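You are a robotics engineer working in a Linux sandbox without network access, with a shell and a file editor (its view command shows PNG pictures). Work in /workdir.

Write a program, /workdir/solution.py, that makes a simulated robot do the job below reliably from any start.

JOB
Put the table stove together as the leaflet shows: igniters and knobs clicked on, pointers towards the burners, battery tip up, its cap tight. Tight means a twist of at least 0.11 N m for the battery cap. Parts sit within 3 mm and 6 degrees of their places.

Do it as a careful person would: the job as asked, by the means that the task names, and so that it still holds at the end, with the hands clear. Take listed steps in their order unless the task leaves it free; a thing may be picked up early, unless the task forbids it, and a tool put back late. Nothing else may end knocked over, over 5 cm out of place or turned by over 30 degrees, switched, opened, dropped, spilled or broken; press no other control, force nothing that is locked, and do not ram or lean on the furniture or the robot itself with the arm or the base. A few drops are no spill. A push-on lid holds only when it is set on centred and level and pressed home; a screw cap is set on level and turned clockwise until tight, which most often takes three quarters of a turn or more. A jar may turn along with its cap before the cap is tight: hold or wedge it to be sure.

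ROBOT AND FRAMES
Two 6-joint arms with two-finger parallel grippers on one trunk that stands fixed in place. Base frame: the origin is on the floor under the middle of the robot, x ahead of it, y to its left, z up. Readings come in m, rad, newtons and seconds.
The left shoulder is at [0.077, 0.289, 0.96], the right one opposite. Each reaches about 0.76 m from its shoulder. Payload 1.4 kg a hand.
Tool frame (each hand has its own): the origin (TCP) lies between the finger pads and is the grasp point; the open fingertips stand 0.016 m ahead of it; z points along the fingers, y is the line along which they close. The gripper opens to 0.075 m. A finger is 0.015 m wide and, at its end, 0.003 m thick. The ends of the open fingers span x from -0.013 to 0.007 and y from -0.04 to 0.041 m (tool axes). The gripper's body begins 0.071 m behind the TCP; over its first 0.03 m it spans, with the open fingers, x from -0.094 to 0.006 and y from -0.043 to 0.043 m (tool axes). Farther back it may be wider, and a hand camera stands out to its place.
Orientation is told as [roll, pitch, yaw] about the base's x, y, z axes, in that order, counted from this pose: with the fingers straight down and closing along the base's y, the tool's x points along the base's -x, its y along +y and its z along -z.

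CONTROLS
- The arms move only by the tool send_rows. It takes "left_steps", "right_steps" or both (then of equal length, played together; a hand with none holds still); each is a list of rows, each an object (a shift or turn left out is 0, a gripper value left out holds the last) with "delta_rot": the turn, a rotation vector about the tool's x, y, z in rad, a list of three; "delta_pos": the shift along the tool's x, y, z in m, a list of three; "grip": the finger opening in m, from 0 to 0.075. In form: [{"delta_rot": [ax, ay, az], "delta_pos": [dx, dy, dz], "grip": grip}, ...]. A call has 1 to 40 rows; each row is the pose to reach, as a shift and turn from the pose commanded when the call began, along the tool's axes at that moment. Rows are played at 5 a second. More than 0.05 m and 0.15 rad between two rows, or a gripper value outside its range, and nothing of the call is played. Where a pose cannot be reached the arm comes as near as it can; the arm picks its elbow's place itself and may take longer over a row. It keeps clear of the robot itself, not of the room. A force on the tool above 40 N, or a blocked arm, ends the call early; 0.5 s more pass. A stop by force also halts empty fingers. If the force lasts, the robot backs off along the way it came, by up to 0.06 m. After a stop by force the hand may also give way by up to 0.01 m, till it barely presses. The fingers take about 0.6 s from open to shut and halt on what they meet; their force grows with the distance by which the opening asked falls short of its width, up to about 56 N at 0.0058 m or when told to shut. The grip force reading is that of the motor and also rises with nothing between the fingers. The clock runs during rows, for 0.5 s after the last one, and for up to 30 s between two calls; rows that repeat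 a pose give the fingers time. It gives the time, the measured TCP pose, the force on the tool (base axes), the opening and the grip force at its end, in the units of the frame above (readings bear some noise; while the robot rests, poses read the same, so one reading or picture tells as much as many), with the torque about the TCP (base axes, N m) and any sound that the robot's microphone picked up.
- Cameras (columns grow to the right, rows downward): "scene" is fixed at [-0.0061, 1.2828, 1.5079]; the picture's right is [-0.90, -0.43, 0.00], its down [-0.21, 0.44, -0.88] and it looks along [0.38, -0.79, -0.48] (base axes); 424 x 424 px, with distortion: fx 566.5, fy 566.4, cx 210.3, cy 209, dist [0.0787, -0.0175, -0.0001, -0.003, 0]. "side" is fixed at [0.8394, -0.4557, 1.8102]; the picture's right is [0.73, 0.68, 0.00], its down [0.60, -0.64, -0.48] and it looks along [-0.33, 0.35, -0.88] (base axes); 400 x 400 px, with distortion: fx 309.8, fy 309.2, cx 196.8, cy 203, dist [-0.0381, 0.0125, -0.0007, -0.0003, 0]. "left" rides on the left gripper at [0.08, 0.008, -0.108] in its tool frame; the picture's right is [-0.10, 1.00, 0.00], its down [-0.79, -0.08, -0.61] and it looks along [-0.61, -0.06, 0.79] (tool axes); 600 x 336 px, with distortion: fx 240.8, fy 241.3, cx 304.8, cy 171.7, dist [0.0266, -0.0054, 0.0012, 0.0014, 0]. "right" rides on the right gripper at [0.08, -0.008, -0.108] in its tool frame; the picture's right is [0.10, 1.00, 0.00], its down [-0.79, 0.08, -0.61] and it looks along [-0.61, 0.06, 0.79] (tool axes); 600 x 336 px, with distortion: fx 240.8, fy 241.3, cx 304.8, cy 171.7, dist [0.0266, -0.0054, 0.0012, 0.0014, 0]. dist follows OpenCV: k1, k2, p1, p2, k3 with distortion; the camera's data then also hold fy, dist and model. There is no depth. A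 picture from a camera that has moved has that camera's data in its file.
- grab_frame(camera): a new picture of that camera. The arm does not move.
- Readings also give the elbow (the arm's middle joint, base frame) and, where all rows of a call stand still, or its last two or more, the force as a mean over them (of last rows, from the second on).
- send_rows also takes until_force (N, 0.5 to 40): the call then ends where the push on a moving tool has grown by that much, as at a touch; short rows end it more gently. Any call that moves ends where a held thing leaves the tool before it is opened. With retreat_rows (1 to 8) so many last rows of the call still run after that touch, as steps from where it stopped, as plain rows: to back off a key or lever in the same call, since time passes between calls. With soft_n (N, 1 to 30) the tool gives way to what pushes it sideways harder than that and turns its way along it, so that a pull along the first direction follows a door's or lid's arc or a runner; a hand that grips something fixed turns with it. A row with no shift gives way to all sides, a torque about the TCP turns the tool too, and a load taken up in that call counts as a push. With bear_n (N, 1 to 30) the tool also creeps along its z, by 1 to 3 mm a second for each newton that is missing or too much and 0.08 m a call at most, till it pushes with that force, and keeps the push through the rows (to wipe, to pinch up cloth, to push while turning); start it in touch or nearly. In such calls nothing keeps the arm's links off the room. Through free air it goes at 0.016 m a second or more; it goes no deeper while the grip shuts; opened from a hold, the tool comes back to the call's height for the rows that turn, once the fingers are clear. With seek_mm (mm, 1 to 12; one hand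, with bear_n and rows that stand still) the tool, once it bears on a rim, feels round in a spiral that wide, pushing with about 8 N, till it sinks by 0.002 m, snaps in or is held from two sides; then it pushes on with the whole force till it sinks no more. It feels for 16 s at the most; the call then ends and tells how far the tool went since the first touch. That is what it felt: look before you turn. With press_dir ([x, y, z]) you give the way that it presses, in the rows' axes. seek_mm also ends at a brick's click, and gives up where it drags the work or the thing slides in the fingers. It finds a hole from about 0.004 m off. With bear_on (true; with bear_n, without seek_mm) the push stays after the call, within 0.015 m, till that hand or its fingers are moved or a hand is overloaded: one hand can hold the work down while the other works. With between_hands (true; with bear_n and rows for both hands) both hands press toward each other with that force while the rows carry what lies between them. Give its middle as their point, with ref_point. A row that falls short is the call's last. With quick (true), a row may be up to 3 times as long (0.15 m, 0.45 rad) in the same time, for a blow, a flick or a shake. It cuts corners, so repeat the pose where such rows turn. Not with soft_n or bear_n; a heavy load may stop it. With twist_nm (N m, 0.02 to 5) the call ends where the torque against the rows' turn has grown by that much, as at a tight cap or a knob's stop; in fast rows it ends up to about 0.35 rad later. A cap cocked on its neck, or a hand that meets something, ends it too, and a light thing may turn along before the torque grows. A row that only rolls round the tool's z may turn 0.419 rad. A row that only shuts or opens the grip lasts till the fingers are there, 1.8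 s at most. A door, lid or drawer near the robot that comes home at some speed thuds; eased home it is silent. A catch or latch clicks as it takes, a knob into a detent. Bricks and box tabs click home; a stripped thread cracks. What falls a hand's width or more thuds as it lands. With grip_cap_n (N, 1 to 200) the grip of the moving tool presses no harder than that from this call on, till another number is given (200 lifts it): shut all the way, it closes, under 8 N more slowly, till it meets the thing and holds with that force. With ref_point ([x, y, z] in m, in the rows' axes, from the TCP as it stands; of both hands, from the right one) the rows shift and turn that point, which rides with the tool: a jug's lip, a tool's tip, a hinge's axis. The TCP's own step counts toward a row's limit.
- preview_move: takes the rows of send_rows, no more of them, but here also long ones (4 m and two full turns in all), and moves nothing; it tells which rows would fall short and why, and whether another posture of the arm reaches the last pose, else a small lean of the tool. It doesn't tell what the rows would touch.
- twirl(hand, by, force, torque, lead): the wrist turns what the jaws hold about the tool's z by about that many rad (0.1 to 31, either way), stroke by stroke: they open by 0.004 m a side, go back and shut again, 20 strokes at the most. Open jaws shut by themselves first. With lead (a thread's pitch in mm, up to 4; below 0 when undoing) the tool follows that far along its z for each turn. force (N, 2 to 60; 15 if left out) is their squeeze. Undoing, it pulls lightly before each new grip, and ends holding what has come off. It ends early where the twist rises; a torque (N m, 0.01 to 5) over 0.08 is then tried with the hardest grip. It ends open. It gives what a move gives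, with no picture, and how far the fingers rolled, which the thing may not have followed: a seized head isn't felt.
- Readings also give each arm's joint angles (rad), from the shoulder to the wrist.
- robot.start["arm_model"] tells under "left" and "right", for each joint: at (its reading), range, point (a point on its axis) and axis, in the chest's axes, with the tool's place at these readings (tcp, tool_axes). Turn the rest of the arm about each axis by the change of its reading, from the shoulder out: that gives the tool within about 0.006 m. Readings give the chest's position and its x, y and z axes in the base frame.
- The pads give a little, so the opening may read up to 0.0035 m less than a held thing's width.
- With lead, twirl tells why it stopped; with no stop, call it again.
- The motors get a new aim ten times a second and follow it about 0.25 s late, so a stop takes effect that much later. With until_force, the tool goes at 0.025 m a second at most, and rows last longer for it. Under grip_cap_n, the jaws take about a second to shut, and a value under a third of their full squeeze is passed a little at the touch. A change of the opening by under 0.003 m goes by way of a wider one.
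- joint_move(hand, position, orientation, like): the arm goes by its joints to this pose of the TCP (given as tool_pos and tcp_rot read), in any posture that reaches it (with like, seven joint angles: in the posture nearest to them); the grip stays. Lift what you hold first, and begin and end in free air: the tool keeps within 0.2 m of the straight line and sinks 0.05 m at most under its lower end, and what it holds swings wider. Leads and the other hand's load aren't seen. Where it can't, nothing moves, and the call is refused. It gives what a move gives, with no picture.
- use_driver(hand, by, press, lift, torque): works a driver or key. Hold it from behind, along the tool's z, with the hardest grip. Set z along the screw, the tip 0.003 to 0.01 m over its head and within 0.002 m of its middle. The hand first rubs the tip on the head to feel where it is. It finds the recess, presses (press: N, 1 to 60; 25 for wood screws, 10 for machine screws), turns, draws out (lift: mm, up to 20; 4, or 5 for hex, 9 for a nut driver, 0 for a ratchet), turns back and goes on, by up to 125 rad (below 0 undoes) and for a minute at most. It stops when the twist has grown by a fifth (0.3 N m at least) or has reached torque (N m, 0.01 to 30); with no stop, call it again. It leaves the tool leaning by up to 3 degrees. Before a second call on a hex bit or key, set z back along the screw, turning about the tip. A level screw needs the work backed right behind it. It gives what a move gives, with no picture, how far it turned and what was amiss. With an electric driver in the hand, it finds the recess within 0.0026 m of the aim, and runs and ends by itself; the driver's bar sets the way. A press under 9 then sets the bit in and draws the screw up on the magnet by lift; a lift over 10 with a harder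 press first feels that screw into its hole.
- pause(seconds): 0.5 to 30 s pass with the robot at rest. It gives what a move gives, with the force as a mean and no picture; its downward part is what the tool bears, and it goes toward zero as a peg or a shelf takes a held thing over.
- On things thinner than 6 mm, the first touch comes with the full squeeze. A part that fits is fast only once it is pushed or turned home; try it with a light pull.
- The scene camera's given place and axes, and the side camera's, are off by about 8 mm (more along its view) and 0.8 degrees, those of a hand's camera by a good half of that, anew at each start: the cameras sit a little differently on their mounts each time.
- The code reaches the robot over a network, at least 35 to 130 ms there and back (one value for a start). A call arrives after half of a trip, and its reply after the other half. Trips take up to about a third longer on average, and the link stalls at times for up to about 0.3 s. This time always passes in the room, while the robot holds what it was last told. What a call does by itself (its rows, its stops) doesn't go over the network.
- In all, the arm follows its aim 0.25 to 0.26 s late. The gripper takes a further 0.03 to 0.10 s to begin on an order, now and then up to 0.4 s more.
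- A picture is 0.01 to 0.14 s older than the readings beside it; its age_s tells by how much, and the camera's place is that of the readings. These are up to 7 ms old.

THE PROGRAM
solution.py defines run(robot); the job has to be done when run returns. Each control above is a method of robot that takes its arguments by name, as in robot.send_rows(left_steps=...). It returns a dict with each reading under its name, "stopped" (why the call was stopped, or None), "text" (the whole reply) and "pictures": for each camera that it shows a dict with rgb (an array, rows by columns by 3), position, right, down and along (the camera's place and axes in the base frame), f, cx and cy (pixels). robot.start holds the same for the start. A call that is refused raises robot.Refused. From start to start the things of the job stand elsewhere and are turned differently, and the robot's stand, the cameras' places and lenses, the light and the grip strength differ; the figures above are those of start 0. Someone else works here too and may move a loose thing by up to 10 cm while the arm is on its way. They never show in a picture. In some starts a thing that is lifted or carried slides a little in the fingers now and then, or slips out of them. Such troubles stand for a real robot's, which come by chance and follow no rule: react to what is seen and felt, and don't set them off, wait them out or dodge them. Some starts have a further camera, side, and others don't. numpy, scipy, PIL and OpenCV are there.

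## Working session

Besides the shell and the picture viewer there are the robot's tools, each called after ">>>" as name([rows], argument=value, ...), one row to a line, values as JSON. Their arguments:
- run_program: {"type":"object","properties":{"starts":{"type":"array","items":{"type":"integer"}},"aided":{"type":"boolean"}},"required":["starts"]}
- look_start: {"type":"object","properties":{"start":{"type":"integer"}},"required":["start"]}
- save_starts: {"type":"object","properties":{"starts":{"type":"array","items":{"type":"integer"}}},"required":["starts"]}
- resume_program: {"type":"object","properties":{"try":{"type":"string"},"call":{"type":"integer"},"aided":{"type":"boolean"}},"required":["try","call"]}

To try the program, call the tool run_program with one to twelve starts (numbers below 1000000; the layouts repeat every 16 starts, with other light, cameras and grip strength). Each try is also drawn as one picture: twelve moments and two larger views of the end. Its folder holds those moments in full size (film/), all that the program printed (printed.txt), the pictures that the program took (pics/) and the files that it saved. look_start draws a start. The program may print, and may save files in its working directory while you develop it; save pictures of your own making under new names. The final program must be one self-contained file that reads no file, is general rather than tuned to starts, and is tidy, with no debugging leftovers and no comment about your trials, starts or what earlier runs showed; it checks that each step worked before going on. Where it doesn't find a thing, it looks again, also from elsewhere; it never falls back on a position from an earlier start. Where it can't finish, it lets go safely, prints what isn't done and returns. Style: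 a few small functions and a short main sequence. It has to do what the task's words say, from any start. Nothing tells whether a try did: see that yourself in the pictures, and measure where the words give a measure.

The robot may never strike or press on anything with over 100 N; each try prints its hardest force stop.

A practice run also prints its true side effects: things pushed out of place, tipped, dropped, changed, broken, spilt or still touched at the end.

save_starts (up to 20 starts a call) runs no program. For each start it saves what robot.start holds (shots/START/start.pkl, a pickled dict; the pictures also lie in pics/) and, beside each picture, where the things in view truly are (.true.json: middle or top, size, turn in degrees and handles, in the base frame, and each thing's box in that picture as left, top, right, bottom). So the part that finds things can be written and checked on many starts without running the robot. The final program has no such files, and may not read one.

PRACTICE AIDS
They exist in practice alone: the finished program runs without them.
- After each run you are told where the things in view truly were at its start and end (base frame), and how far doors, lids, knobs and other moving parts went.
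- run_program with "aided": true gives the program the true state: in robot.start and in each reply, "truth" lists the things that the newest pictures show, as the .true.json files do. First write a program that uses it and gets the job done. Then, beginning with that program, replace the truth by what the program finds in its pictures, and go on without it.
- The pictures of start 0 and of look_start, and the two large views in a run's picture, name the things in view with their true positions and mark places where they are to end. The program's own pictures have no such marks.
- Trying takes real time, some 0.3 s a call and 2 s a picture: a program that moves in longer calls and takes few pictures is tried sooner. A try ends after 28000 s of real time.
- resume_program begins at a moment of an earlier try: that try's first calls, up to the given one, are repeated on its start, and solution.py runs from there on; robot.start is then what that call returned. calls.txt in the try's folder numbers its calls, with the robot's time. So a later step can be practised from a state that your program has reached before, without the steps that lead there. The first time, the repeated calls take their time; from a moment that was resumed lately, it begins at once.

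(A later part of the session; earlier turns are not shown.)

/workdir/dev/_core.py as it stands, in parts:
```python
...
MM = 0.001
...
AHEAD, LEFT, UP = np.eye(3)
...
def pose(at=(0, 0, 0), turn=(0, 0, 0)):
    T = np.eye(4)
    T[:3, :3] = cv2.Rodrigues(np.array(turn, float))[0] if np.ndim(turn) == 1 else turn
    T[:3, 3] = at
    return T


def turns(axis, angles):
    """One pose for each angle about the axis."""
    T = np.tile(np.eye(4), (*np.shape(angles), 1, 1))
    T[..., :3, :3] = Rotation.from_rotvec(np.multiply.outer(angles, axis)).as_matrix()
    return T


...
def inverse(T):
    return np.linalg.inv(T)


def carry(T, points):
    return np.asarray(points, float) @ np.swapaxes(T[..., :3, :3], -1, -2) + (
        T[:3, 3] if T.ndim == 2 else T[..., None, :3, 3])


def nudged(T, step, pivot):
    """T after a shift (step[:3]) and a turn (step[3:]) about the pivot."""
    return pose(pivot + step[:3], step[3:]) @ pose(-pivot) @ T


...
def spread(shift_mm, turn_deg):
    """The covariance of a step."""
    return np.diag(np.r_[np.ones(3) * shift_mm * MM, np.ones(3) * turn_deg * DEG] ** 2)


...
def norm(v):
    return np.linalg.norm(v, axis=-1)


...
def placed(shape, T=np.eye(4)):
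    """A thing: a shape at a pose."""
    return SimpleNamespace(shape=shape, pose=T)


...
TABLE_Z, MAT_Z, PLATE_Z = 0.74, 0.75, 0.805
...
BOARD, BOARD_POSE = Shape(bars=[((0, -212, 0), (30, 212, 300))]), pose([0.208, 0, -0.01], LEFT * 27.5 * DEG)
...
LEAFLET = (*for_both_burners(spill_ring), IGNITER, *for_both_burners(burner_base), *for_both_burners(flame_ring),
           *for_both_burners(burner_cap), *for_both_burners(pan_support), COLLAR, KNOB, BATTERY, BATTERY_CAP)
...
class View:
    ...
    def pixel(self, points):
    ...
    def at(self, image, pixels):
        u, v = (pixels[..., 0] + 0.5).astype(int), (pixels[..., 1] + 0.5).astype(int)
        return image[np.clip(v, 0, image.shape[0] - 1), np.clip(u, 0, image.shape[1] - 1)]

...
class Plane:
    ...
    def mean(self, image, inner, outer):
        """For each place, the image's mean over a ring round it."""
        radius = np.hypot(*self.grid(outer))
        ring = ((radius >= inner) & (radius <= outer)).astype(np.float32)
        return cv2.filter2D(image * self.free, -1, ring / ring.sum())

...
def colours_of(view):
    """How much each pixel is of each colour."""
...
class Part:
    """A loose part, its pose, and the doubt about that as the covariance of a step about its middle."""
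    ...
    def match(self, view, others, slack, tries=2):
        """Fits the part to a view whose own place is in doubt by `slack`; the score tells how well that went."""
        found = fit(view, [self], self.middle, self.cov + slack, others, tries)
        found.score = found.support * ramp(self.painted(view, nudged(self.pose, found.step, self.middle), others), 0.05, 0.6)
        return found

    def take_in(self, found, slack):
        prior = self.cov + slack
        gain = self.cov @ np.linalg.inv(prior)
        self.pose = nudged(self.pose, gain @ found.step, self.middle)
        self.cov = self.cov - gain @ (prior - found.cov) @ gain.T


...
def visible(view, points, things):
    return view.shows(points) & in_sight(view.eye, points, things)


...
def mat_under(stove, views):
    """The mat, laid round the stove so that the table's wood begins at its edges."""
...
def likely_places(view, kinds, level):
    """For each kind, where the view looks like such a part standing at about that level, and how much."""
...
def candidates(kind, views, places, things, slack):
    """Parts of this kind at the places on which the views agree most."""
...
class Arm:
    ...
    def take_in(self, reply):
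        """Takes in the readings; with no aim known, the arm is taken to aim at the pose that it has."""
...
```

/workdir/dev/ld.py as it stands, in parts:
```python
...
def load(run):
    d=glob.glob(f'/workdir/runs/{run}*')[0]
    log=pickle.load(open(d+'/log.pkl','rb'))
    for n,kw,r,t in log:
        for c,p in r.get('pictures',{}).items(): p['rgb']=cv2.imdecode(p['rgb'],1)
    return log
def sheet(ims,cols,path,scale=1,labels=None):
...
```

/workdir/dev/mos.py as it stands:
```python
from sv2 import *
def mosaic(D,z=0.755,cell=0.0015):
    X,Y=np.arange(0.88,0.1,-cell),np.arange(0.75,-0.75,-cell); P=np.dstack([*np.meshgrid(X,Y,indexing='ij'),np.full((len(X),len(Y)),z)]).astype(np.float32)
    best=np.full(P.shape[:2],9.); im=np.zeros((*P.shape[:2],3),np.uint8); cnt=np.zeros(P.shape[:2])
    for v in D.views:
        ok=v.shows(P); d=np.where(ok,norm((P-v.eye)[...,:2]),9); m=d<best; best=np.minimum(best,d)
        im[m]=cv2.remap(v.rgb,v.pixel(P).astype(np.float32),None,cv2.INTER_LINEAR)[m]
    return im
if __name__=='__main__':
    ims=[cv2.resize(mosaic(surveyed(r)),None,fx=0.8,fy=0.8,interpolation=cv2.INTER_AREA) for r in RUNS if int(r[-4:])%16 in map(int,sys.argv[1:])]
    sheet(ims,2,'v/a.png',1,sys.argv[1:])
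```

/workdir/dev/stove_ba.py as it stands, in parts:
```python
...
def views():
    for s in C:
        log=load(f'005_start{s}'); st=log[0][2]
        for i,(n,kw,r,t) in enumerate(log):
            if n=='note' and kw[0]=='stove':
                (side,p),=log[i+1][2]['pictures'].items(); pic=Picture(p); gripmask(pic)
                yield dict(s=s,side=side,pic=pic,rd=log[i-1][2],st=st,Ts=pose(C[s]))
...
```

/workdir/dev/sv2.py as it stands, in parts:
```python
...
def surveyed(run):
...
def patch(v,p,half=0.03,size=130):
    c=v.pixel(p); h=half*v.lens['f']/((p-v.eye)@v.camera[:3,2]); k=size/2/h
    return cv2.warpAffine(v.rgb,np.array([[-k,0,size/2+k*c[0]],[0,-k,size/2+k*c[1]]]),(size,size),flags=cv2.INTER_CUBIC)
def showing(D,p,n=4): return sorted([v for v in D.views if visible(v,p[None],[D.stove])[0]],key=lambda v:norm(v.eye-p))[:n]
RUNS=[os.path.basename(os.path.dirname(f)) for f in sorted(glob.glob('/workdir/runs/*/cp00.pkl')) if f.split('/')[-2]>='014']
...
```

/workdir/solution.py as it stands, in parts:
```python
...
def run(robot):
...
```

```bash
cd /workdir; cat > dev/t_miss.py <<'E'
from mos import *
ims=[];lab=[]
for spec in sys.argv[1:]:
    run,name,*xy=spec.split(':'); r=[x for x in RUNS if x.endswith(run)][-1]; D=surveyed(r); kind=[k for k in LEAFLET if k.name.endswith(name)][0]
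    m=mat_under(D.stove,D.views); things=[D.stove,placed(BOARD,m.pose@BOARD_POSE)]
    P=[carry(D.M,[float(xy[0])/1e3,float(xy[1])/1e3,.757])] if xy else [t['p'] for t in D.truth if t['name']==kind.name]
    places=[likely_places(v,[kind],MAT_Z-.003) for v in D.views]; C=candidates(kind,D.views,places,things,spread(2,.5))
    print(spec,[ '%.2f@%.0f'%(c.score,min(norm(c.middle-p) for p in P)*1e3) for c in C])
    for p in P:
        print('  ',carry(inverse(D.M),p)*1e3,['%.2f'%max([a for a,b in places[D.views.index(v)][kind] if norm(b-p)<.025],default=0) for v in showing(D,p,5)],[np.round(c.scores,2) for c in C if norm(c.middle-p)<.02])
        for v in (showing(D,p,5)+[None]*5)[:5]:
            im=patch(v,p,max(.03,kind.shape.radius*1.5),156) if v else np.zeros((156,156,3),np.uint8); ims.append(im); lab.append(run[-2:]+' %.0f'%(100*norm(v.eye-p)) if v else '')
sheet(ims,10,'v/a.png',1,lab)
E
python dev/t_miss.py 1027:"large burner base" 1029:"small burner cap" 1029:igniter 1029:igniter:734:-94 1035:igniter 1038:igniter 1038:igniter:375:288 1033:igniter
```

```text
1027:large burner base ['0.35@451', '0.21@654', '0.21@544']
   [257. 195. 755.] ['0.00', '0.83', '0.23', '0.31', '0.14'] []
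1029:small burner cap ['0.34@720', '0.22@90', '0.17@513']
   [ 445. -502.  757.] ['0.30', '0.68', '0.67', '0.00', '0.00'] []
1029:igniter ['0.28@4', '0.08@361', '0.28@3', '0.08@164', '0.20@593', '0.13@605']
   [358. 294. 746.] ['0.79', '0.99', '0.00', '0.00', '0.00'] [array([0.36, 0.3 , 0.51, 0.29, 0.25]), array([0.36, 0.46, 0.36, 0.24, 0.28])]
1029:igniter:734:-94 ['0.28@544', '0.08@368', '0.28@543', '0.08@638', '0.20@59', '0.13@69']
   [734. -94. 757.] ['0.67', '0.56', '0.00', '0.00', '0.51'] []
1035:igniter ['0.40@532', '0.24@6', '0.11@82', '0.17@411', '0.10@105', '0.17@426']
   [470. 325. 762.] ['0.52', '0.71', '0.53', '0.65', '0.00'] [array([ 0.44, -0.  ,  0.26,  0.36])]
1038:igniter ['0.01@37', '0.26@64', '0.25@438', '0.08@258', '0.26@264', '0.02@315']
   [359. 229. 746.] ['0.00', '0.00', '0.00', '0.00', '0.00'] []
1038:igniter:375:288 ['0.01@28', '0.26@7', '0.25@425', '0.08@197', '0.26@204', '0.02@257']
   [375. 288. 757.] ['0.62', '0.98', '0.90', '0.00', '0.87'] [array([ 0.47,  0.32,  0.35, -0.  ,  0.23])]
1033:igniter ['0.50@399', '0.27@28', '0.10@252', '0.08@445', '0.16@154', '0.10@197']
   [746.  74. 748.] ['0.00', '0.00', '0.00'] []
```

View /workdir/v/a.png

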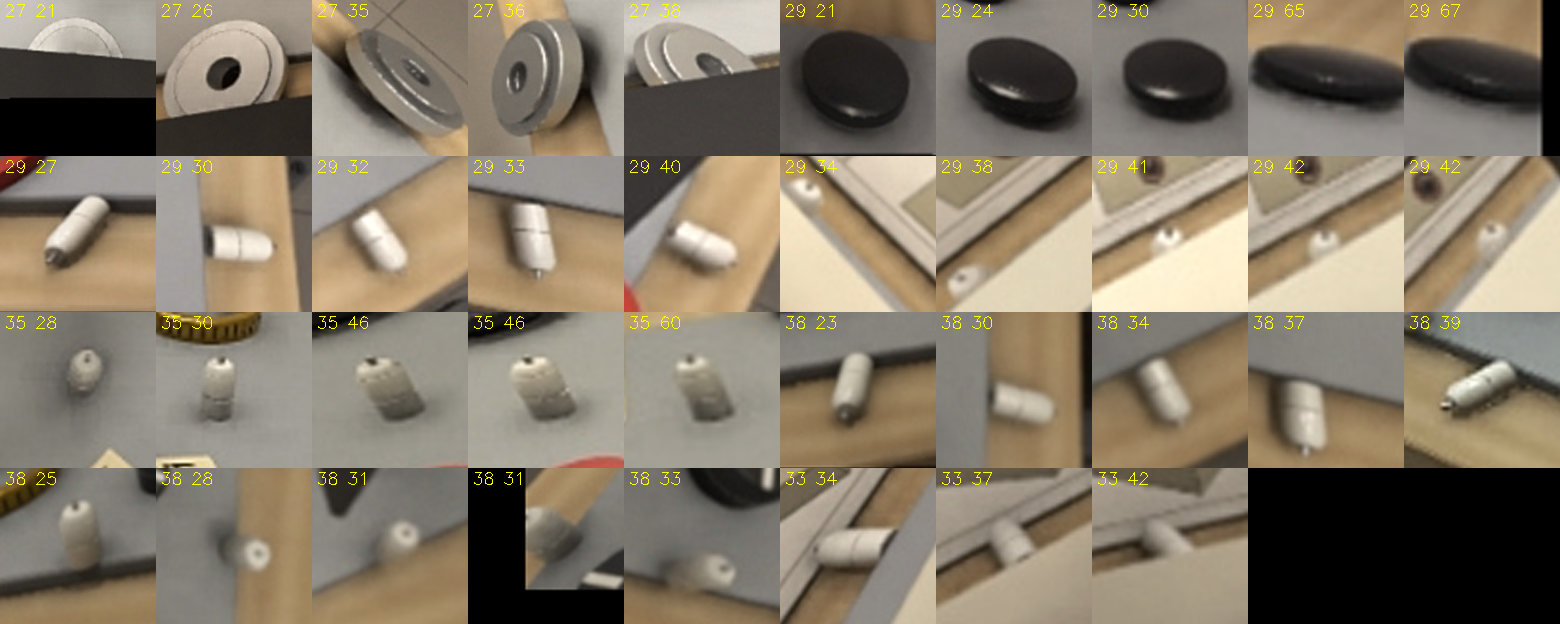

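```bash
cd /workdir; cat > dev/igt.py <<'E'
"""true igniter poses by multi-view fit"""
from mos import *
SEC={0:(515,-229),1:(540,-166),2:(275,176),3:(611,-31),4:(455,162),6:(266,61),7:(361,-262),8:(375,340),9:(347,70),10:(200,50),11:(398,-202),12:(290,-104),13:(254,-164),14:(375,288),15:(246,-97)}
def true_igniters(r):
    f=f'/workdir/dev/cache/ig_{r}.pkl'
    if os.path.exists(f): return pickle.load(open(f,'rb'))
    D=surveyed(r); L=int(r[-4:])%16; P=[(t['p'],t['centre'][2]<.749) for t in D.truth if t['name']=='igniter']
    if L in SEC:
        p=np.array([*SEC[L],757])*MM; p=p if r<'016' and L in(0,2,4,6,7,8,10,13) else carry(D.M,p)
        if all(norm(p-q)>.02 for q,_ in P): P.append((p,L==10))
    out=[]
    for p,lying in P:
        V=[v for v in showing(D,p,6) if norm(v.eye-p)<.45]; best=[]
        for way in (np.arange(12)*np.pi/6 if lying else [0]):
            g=Part(IGNITER,pose(p,UP*way)@pose(turn=LEFT*lying*np.pi/2)@pose(-UP*.012),spread(4,[10,10,12] if lying else 1)); s=[]
            for v in V*2:
                f_=g.match(v,[D.stove],spread(2,.5),4); s.append(f_.support)
                if f_.support>.3: g.take_in(f_,spread(2,.5))
            best.append((np.mean(s[len(V):]) if V else 0,g.pose))
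        out.append(max(best,key=lambda b:b[0]))
    pickle.dump(out,open(f,'wb')); return out
if __name__=='__main__':
    R=[]
    for r in RUNS:
        D=surveyed(r)
        for s,T in true_igniters(r):
            g=Part(IGNITER,T,spread(.1,.1)); row=[]
            for v in showing(D,g.middle,4):
                if norm(v.eye-g.middle)>.42: continue
                f=g.match(v,[D.stove],spread(2,.5),3); T2=nudged(T,f.step,g.middle); ring=turns(UP,np.arange(24)*np.pi/12)[:,:3,0]
                pts=carry(T2,np.vstack([ring*.006+UP*z for z in(.005,.014)]) if g.lying else ring*.003+UP*.022); pts=pts[visible(v,pts,[Th(g.shape,T2),D.stove])]
                if not len(pts): continue
                c=np.median(v.at(v.rgb,v.pixel(pts)),0)/v.grey; l=c.mean(); b=v.rgb[...,2].copy(); sp=np.median(v.at(b/(cv2.medianBlur(b,55)+1.),v.pixel(pts)))
                R.append((l,(c[0]-c[1])/(l+.05),(c[1]-c[2])/(l+.05),sp,f.support,g.lying,v.at(colours_of(v)['white'],v.pixel(pts)).mean())); row.append('%.0f/%.0f'%(f.support*100,R[-1][-1]*100))
            print(r[-4:],'%.2f'%s,'lying' if g.lying else '',*row,end=' | ')
    R=np.array(R); print()
    for m in(0,1): print(np.percentile(R[R[:,5]==m],(0,5,25,50,75,95,100),axis=0).T[[0,1,2,3,4,6]])
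E
python dev/igt.py
```

```text
1008 0.38  40/100 30/70 38/90 47/87 | 1008 0.50  51/94 51/99 45/77 | 1009 0.42  39/98 45/97 | 1009 0.43  37/100 48/98 | 1010 0.44 lying 43/62 66/75 33/63 | 1010 0.43  45/71 46/100 35/95 51/96 | 1011 0.43  46/96 41/71 45/87 42/87 | 1011 0.38  48/91 | 1012 0.38  34/100 39/97 47/84 42/47 | 1012 0.46  49/97 43/76 44/99 | 1013 0.42 lying 45/71 39/54 38/49 47/64 | 1014 0.37  33/59 21/77 41/99 49/100 | 1014 0.37  30/41 29/94 37/100 51/100 | 1015 0.42  34/57 42/100 52/100 41/93 | 1015 0.53  56/92 42/98 52/89 46/94 | 1016 0.50  50/97 45/100 61/100 53/100 | 1016 0.46  41/100 42/86 42/90 46/79 | 1018 0.43  45/100 35/84 40/92 51/96 | 1018 0.39 lying 38/27 37/62 43/38 | 1021 0.44  40/100 42/63 | 1021 0.51  48/74 44/88 51/96 | 1025 0.52  56/91 48/89 51/100 54/87 | 1025 0.51  53/98 57/100 47/36 54/80 | 1027 0.49  38/99 58/87 56/100 46/100 | 1027 0.49  62/87 54/92 52/88 40/84 | 1029 0.41 lying 35/53 57/61 48/56 39/57 | 1032 0.42  45/97 50/100 45/100 33/11 | 1032 0.38  25/21 41/88 39/0 41/0 | 1033 0.45 lying 41/35 56/21 39/22 | 1033 0.56  58/92 63/96 48/100 53/96 | 1035 0.36  63/80 9/0 | 1035 0.50  53/92 55/97 41/38 | 1036 0.41  45/100 50/72 36/65 42/76 | 1036 0.40  54/100 38/92 24/97 36/94 | 1038 0.31 lying 41/49 39/61 30/51 15/19 | 1038 0.35  37/94 47/100 34/100 36/100 | 1039 0.52  62/100 53/100 45/96 38/49 | 1039 0.48  44/100 49/100 50/100 | 
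[[ 0.8   0.99  1.28  1.38  1.52  1.67  1.75]
 [-0.03 -0.    0.01  0.01  0.03  0.06  0.14]
 [-0.02  0.    0.02  0.03  0.04  0.06  0.16]
 [ 0.83  1.15  1.38  1.53  1.76  2.25  4.08]
 [ 0.09  0.3   0.4   0.45  0.51  0.58  0.63]
 [ 0.    0.37  0.84  0.94  1.    1.    1.  ]]
[[ 0.86  0.95  1.05  1.16  1.22  1.32  1.35]
 [-0.01  0.02  0.04  0.05  0.06  0.14  0.14]
 [-0.02  0.03  0.05  0.07  0.08  0.17  0.2 ]
 [ 0.87  0.97  1.11  1.3   1.4   1.5   2.  ]
 [ 0.15  0.3   0.38  0.39  0.45  0.57  0.66]
 [ 0.19  0.21  0.38  0.54  0.62  0.71  0.75]]
```

```bash
cd /workdir; ls src dev; wc -l src/*; cat dev/cfg.json; cat src/10_geometry.py src/20_shapes.py src/25_things.py
```

```text
dev:
007_start35.pkl
007_start54.pkl
_core.py
a1.py
a2.py
a3.py
a4.py
a5.py
ba.py
ba2.py
base.py
body.npy
body.py
body2.py
build.py
cache
cal2.pkl
cal2.py
cal3.py
cal_data.pkl
calib0.py
calib1.py
cfg.json
col.py
crop.py
det.py
det16.pkl
det17.pkl
det18.pkl
det19.pkl
det20.pkl
det21.pkl
det22.pkl
det23.pkl
det24.pkl
det25.pkl
det26.pkl
det27.pkl
detall.sh
dv.py
ed.py
exp1.py
fake.py
fing.py
held.py
igt.py
jt.py
kin.py
ld.py
lk.py
logw.py
mos.py
obs.pkl
parts_ba.py
parts_ba2.py
plan_test.py
play.py
rc.py
rd.py
reach.py
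run_dev.py
run_exp1.py
run_rep.py
run_survey.py
sh.py
shp.py
sm.py
stops.py
stove_ba.py
stove_fits.pkl
stove_fits2.pkl
sv.py
sv2.py
t.py
t1.py
t2.py
t3.py
t4.py
t5.py
t_cov.py
t_find.py
t_ig.py
t_kn.py
t_kn2.py
t_lf.py
t_lf2.py
t_mat.py
t_miss.py
t_sp.py
tr.sh
vis0.py
x1.py
x2.py
x3.py
x4.py

src:
10_geometry.py
20_shapes.py
25_things.py
30_vision.py
35_finding.py
40_hand.py
50_arm.py
60_scene.py
70_plan.py
80_work.py
   97 src/10_geometry.py
   86 src/20_shapes.py
   82 src/25_things.py
  200 src/30_vision.py
  232 src/35_finding.py
   63 src/40_hand.py
  257 src/50_arm.py
  113 src/60_scene.py
  108 src/70_plan.py
  363 src/80_work.py
 1601 total
{"stop":0,"patch":"exp1.py"}
import contextlib
import functools
import itertools
from types import SimpleNamespace

import cv2
import numpy as np
from scipy.linalg import block_diag
from scipy.spatial.transform import Rotation

MM = 0.001
DEG = np.pi / 180
AHEAD, LEFT, UP = np.eye(3)
FINGERS_DOWN = np.diag([-1.0, 1.0, -1.0, 1.0])


# ---------------------------------------------------------------- poses (4 x 4 matrices)

def pose(at=(0, 0, 0), turn=(0, 0, 0)):
    T = np.eye(4)
    T[:3, :3] = cv2.Rodrigues(np.array(turn, float))[0] if np.ndim(turn) == 1 else turn
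    T[:3, 3] = at
    return T


def turns(axis, angles):
    """One pose for each angle about the axis."""
    T = np.tile(np.eye(4), (*np.shape(angles), 1, 1))
    T[..., :3, :3] = Rotation.from_rotvec(np.multiply.outer(angles, axis)).as_matrix()
    return T


def rotvec(T):
    return Rotation.from_matrix(T[..., :3, :3]).as_rotvec()


def inverse(T):
    return np.linalg.inv(T)


def carry(T, points):
    return np.asarray(points, float) @ np.swapaxes(T[..., :3, :3], -1, -2) + (
        T[:3, 3] if T.ndim == 2 else T[..., None, :3, 3])


def nudged(T, step, pivot):
    """T after a shift (step[:3]) and a turn (step[3:]) about the pivot."""
    return pose(pivot + step[:3], step[3:]) @ pose(-pivot) @ T


def step_between(A, B, pivot):
    """The step that nudges A to B."""
    change = B @ inverse(A)
    return np.r_[carry(change, pivot) - pivot, rotvec(change)]


def lever(arm):
    """Turns a step about some point into the same step about that point plus arm."""
    M = np.eye(6)
    M[:3, 3:] = np.cross(np.eye(3), arm).T
    return M


def both_axes(T):
    return np.kron(np.eye(2), T[:3, :3])


def spread(shift_mm, turn_deg):
    """The covariance of a step."""
    return np.diag(np.r_[np.ones(3) * shift_mm * MM, np.ones(3) * turn_deg * DEG] ** 2)


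def lattice(*spans):
    """Points over a box; each span gives its two ends in mm, and a count."""
    return np.stack(np.meshgrid(*(np.linspace(*span) for span in spans)), -1).reshape(-1, 3) * MM


def norm(v):
    return np.linalg.norm(v, axis=-1)


def unit(v):
    return v / np.maximum(norm(v), 1e-12)[..., None]


def wrapped(angle, period=2 * np.pi):
    return (angle + period / 2) % period - period / 2


def tilt_of(T):
    return np.arccos(np.clip(T[2, 2], -1, 1))


def yaw_of(T):
    return np.arctan2(T[1, 0] - T[0, 1], T[0, 0] + T[1, 1])


# ---------------------------------------------------------------- shapes

class Shape:
    """A rigid thing made of discs (inner and outer radius, bottom, top[, x, y]) and bars (two corners), in mm.

    Of a dark thing only the outline shows. Edges below `lowest` are not looked for.
    """

    def __init__(self, discs=(), bars=(), dark=False, lowest=-1000):
        self.discs = np.array([(*disc, 0, 0)[:6] for disc in discs], float).reshape(-1, 6) * MM
        self.bars = np.sort(np.array(bars, float).reshape(-1, 2, 3), axis=1) * MM
        self.dark = dark
        edges = np.concatenate([*self.rims(), *self.bar_edges()])
        self.box = np.percentile(edges[:, 0], (0, 100), axis=0)
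        self.radius, self.top = norm(edges[:, 0, :2]).max(), self.box[1, 2]
        edges = edges[(edges[:, 0, 2] >= lowest * MM) & (self.distance(edges[:, 0]) > -0.2 * MM)]
        self.points, self.steps, self.faces = edges[:, 0], edges[:, 1], edges[:, 2:]
        self.walls = np.array([(x, y, r, z0 + (z1 - z0) * (k + 0.5) / n, (z1 - z0) / n, side)
                               for _, r, z0, z1, x, y in self.discs for n in [int((z1 - z0) / (2 * MM))]
                               for k in range(n) for side in (-1, 1)]).reshape(-1, 6)

    def rims(self):
        """Points on the discs' edges, each with its step along the edge and the normals of its two faces."""
        for inner, outer, bottom, top, x, y in self.discs:
            for (r, out), (z, up) in itertools.product(((outer, 1), (inner, -1)), ((bottom, -1), (top, 1))):
                if r > 0:
                    n = int(np.clip(r / MM * 3, 16, 84))
                    radial = turns(UP, (np.arange(n) + 0.5) * 2 * np.pi / n)[:, :3, 0]
                    yield np.stack([[x, y, z] + r * radial, np.cross(UP, radial) * 2 * np.pi * r / n,
                                    out * radial, up * UP + 0 * radial], 1)

    def bar_edges(self):
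        for corners, i, a, b in itertools.product(self.bars, range(3), (0, 1), (0, 1)):
            j, k = (i + 1) % 3, (i + 2) % 3
            n = int(np.interp((corners[1, i] - corners[0, i]) / MM, (2, 14, 40, 200), (1, 9, 10, 50)))
            edge = np.zeros((n, 4, 3))
            edge[:, 1, i] = (corners[1, i] - corners[0, i]) / n
            edge[:, 0, i] = corners[0, i] + (np.arange(n) + 0.5) * edge[:, 1, i]
            edge[:, 0, j], edge[:, 0, k] = corners[a, j], corners[b, k]
            edge[:, 2, j], edge[:, 3, k] = 2 * a - 1, 2 * b - 1
            yield edge

    def edges(self, eye):
        """The edge points that face the eye, with their steps along the edge and their outward directions."""
        facing = np.einsum("nfi,ni->nf", self.faces, eye - self.points) > 0
        shown = facing.sum(1) == 1 if self.dark else facing.any(1)
        x, y, r, z, height, side = self.walls.T
        angle = np.arctan2(eye[1] - y, eye[0] - x)
        angle += side * np.arccos(np.minimum(r / (np.hypot(eye[0] - x, eye[1] - y) + 1e-9), 1))
        radial = np.c_[np.cos(angle), np.sin(angle), 0 * angle]
        edges = np.stack([np.vstack([self.points[shown], np.c_[x, y, z] + r[:, None] * radial]),
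                          np.vstack([self.steps[shown], np.outer(height, UP)]),
                          np.vstack([self.faces[shown].sum(1), radial])])
        return edges[:, ~self.hides(2 * edges[0] - eye, eye)] if self.dark else edges

    def hides(self, points, eye, skin=0.3 * MM):
        """Whether the shape stands between each point and the eye."""
        ray = (eye - points + 1e-9)[:, None]
        inner, outer, bottom, top = self.discs.T[:4]
        a, b = ((z - points[:, 2:]) / ray[..., 2] for z in (bottom + skin, top - skin))
        enter, leave = np.maximum(np.minimum(a, b), 0), np.minimum(np.maximum(a, b), 1)
        offset, flat = points[:, None, :2] - self.discs[:, 4:], ray[..., :2]
        nearest = np.clip(-(offset * flat).sum(-1) / (flat ** 2).sum(-1), enter, leave)
        near, first, last = (norm(offset + t[..., None] * flat) for t in (nearest, enter, leave))
        hidden = ((enter < leave) & (near < outer - skin) & (np.maximum(first, last) > inner + skin)).any(1)
        a, b = (self.bars[:, 0] + skin - points[:, None]) / ray, (self.bars[:, 1] - skin - points[:, None]) / ray
        enter, leave = np.minimum(a, b).max(-1), np.maximum(a, b).min(-1)
        return hidden | (np.maximum(enter, 0) < np.minimum(leave, 1)).any(1)

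    def distance(self, points):
        """From each point to the shape; below zero inside it."""
        def outside(gaps):
            return norm(np.maximum(gaps, 0)) + np.minimum(gaps.max(-1), 0)

        inner, outer, bottom, top = self.discs.T[:4]
        r, z = norm(points[:, None, :2] - self.discs[:, 4:]), points[:, 2:]
        gaps = np.stack([np.maximum(r - outer, np.where(inner > 0, inner - r, -1)), np.maximum(bottom - z, z - top)], -1)
        bar_gaps = np.maximum(self.bars[:, 0] - points[:, None], points[:, None] - self.bars[:, 1])
        return np.hstack([outside(gaps), outside(bar_gaps)]).min(1)


def placed(shape, T=np.eye(4)):
    """A thing: a shape at a pose."""
    return SimpleNamespace(shape=shape, pose=T)


# ---------------------------------------------------------------- the stove and its parts (in mm)

# The stove's frame: the middle of its top plate, x from the knobs to the burners, the large burner at +y.
TABLE_Z, MAT_Z, PLATE_Z = 0.74, 0.75, 0.805
SEAT_X, KNOB_X, SIDE_Y, SEAT_TOP = 31.4, -77.3, 95.9, 11.4
STOVE = Shape(
    [disc for y, r, pin in ((SIDE_Y, 44.25, 37), (-SIDE_Y, 37.25, 30)) for disc in (
        (14.5, r, 0, SEAT_TOP, SEAT_X, y), (0, 2.1, SEAT_TOP, 20, SEAT_X - pin, y),
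        (0, 11.6, 0, 2, KNOB_X, y), (0, 4, 2, 19.3, KNOB_X, y))] + [(8, 11.3, 0, 13.2, KNOB_X, 0)],
    [((-109.8, -190, -55), (109.8, 190, 0))], lowest=-1)
# In the mat's frame: the table and two bins at its back, and the leaflet that leans back between them.
MAT = Shape(bars=[((-180, -520, -10), (180, 520, 0))])
TABLE = Shape(bars=[((-250, -800, -60), (500, 800, -10)), ((205, 420, -10), (400, 700, 85)), ((205, -700, -10), (400, -420, 85))])
BOARD, BOARD_POSE = Shape(bars=[((0, -212, 0), (30, 212, 300))]), pose([0.208, 0, -0.01], LEFT * 27.5 * DEG)


class Kind:
    """A sort of part.

    paint: rings (colour, inner and outer radius, height) by which it is known; the first one is searched for.
    seats: where parts of this sort belong on the stove; sink: how far they go down from the first touch.
    width and tip: what the fingers span, and how high over the part's foot their tips stay.
    offsets: where the fingers hold it, from its axis; folds: in how many turns it looks the same (0: in all).
    """

    def __init__(self, name, shape, paint, seats, sink, width, tip, offsets=((0, 0),), folds=0, yaw=0, clicks=False):
        self.name, self.shape, self.paint, self.folds, self.clicks = name, shape, paint, folds, clicks
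        self.seats = [pose(np.array(seat) * MM, UP * yaw * DEG) for seat in seats]
        self.sink, self.width, self.tip, self.offsets = sink * MM, width * MM, tip * MM, np.array(offsets) * MM
        self.slender = shape.top > 3 * shape.radius


def spill_ring(size, r, y):
    rim = r * 8 / 7 + 32.85
    return Kind(size + " spill ring", Shape([(rim - 1.3, rim, 0, 12.5), (r + 16, rim - 0.5, 0, 0.6)]),
                [("grey", r + 18, rim - 4, 12.5)], [(SEAT_X, y, 0)], SEAT_TOP, 4.5, 4, [(0, rim - 1.5), (0, 1.5 - rim)])


def burner_base(size, r, y):
    return Kind(size + " burner base", Shape([(8, r, 10, 18.6), (8, r - 6.8, 18, 22), (8, 14, 0, 10.5)]),
                [("dark", 0, 6, 22), ("grey", 10, r - 8, 22)], [(SEAT_X, y, 2.5)], 9, 2 * r, 11.5)


def flame_ring(size, r, y):
    return Kind(size + " flame ring", Shape([(r - 5.1, r, 0, 11.6)]),
                [("brass", r - 4.5, r - 0.5, 11.6)], [(SEAT_X, y, 21)], 3.5, 2 * r, 3)


def burner_cap(size, r, y):
    return Kind(size + " burner cap", Shape([(0, r + 0.8, 4.8, 10.5), (0, r - 7, 0, 9), (0, r * 0.64, 6, 13.5)], dark=True, lowest=4),
                [("dark", 0, r - 1, 13.5)], [(SEAT_X, y, 27)], 5.5, 2 * r + 2, 3.5)


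def pan_support(size, r, y):
    ring, tip = r * 8 / 7 + 40.35, r - 3.5
    bars = [bar for R in turns(UP, np.arange(4) * np.pi / 2)[:, :3, :3] for bar in (
        (R @ [ring - 5.9, -2.6, 4], R @ [ring - 0.5, 2.6, 55]), (R @ [tip, -2.8, 47], R @ [ring - 5, 2.8, 55]))]
    return Kind(size + " pan support", Shape([(ring - 6.25, ring, 0, 10)], bars, dark=True),
                [("dark", ring - 5.5, ring - 1, 10)], [(SEAT_X, y, 0)], 12.5, 6.5, 44,
                [(tip + 15, 0), (-tip - 15, 0), (8 - ring, 0)], folds=4, yaw=45)


def for_both_burners(make):
    return make("large", 29, SIDE_Y), make("small", 22, -SIDE_Y)


IGNITER = Kind("igniter", Shape([(0, 6, 0, 10), (0, 5.9, 9, 19.6), (0, 4.1, 19, 22), (0, 0.9, 20, 25)]), [("white", 2, 4, 22)],
               [(SEAT_X - 37, SIDE_Y, SEAT_TOP), (SEAT_X - 30, -SIDE_Y, SEAT_TOP)], 8.6, 12, 6, clicks=True)
COLLAR = Kind("knob collar", Shape([(12.2, 22, 0, 8.2)]), [("red", 13.5, 20.5, 8.2)],
              [(KNOB_X, SIDE_Y, 0), (KNOB_X, -SIDE_Y, 0)], 2, 44, 2)
KNOB = Kind("knob", Shape([(0, 17, 0, 15), (0, 15.7, 14, 22)], dark=True), [("dark", 0, 14, 22), ("dark", 17, 17, 12)],
            [(KNOB_X, SIDE_Y, 9), (KNOB_X, -SIDE_Y, 9)], 10.5, 34, 6, folds=1, clicks=True)
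KNOB_IN_DETAIL = Shape([(0, 17.1, 0, 9.8), (0, 17, 9, 18), (0, 15, 17, 22)], [((2, -1.55, 20), (15.4, 1.55, 22.8))])
BATTERY = Kind("battery", Shape([(0, 7, 0, 35), (0, 7, 35, 49)]), [("green", 7, 7, 20), ("green", 7, 7, 30), ("grey", 7, 7, 42)],
               [(KNOB_X, 0, -33)], 46, 14, 37)
BATTERY_CAP = Kind("battery cap", Shape([(0, 16.5, 0, 21.4), (0, 9.9, 20, 27.3)]), [("orange", 0, 8, 27.3), ("dark", 16.5, 16.5, 14)],
                   [(KNOB_X, 0, 6)], 8, 33, 7)
THREAD, PITCH = 6 * MM, 2 * MM
LEAFLET = (*for_both_burners(spill_ring), IGNITER, *for_both_burners(burner_base), *for_both_burners(flame_ring),
           *for_both_burners(burner_cap), *for_both_burners(pan_support), COLLAR, KNOB, BATTERY, BATTERY_CAP)
```

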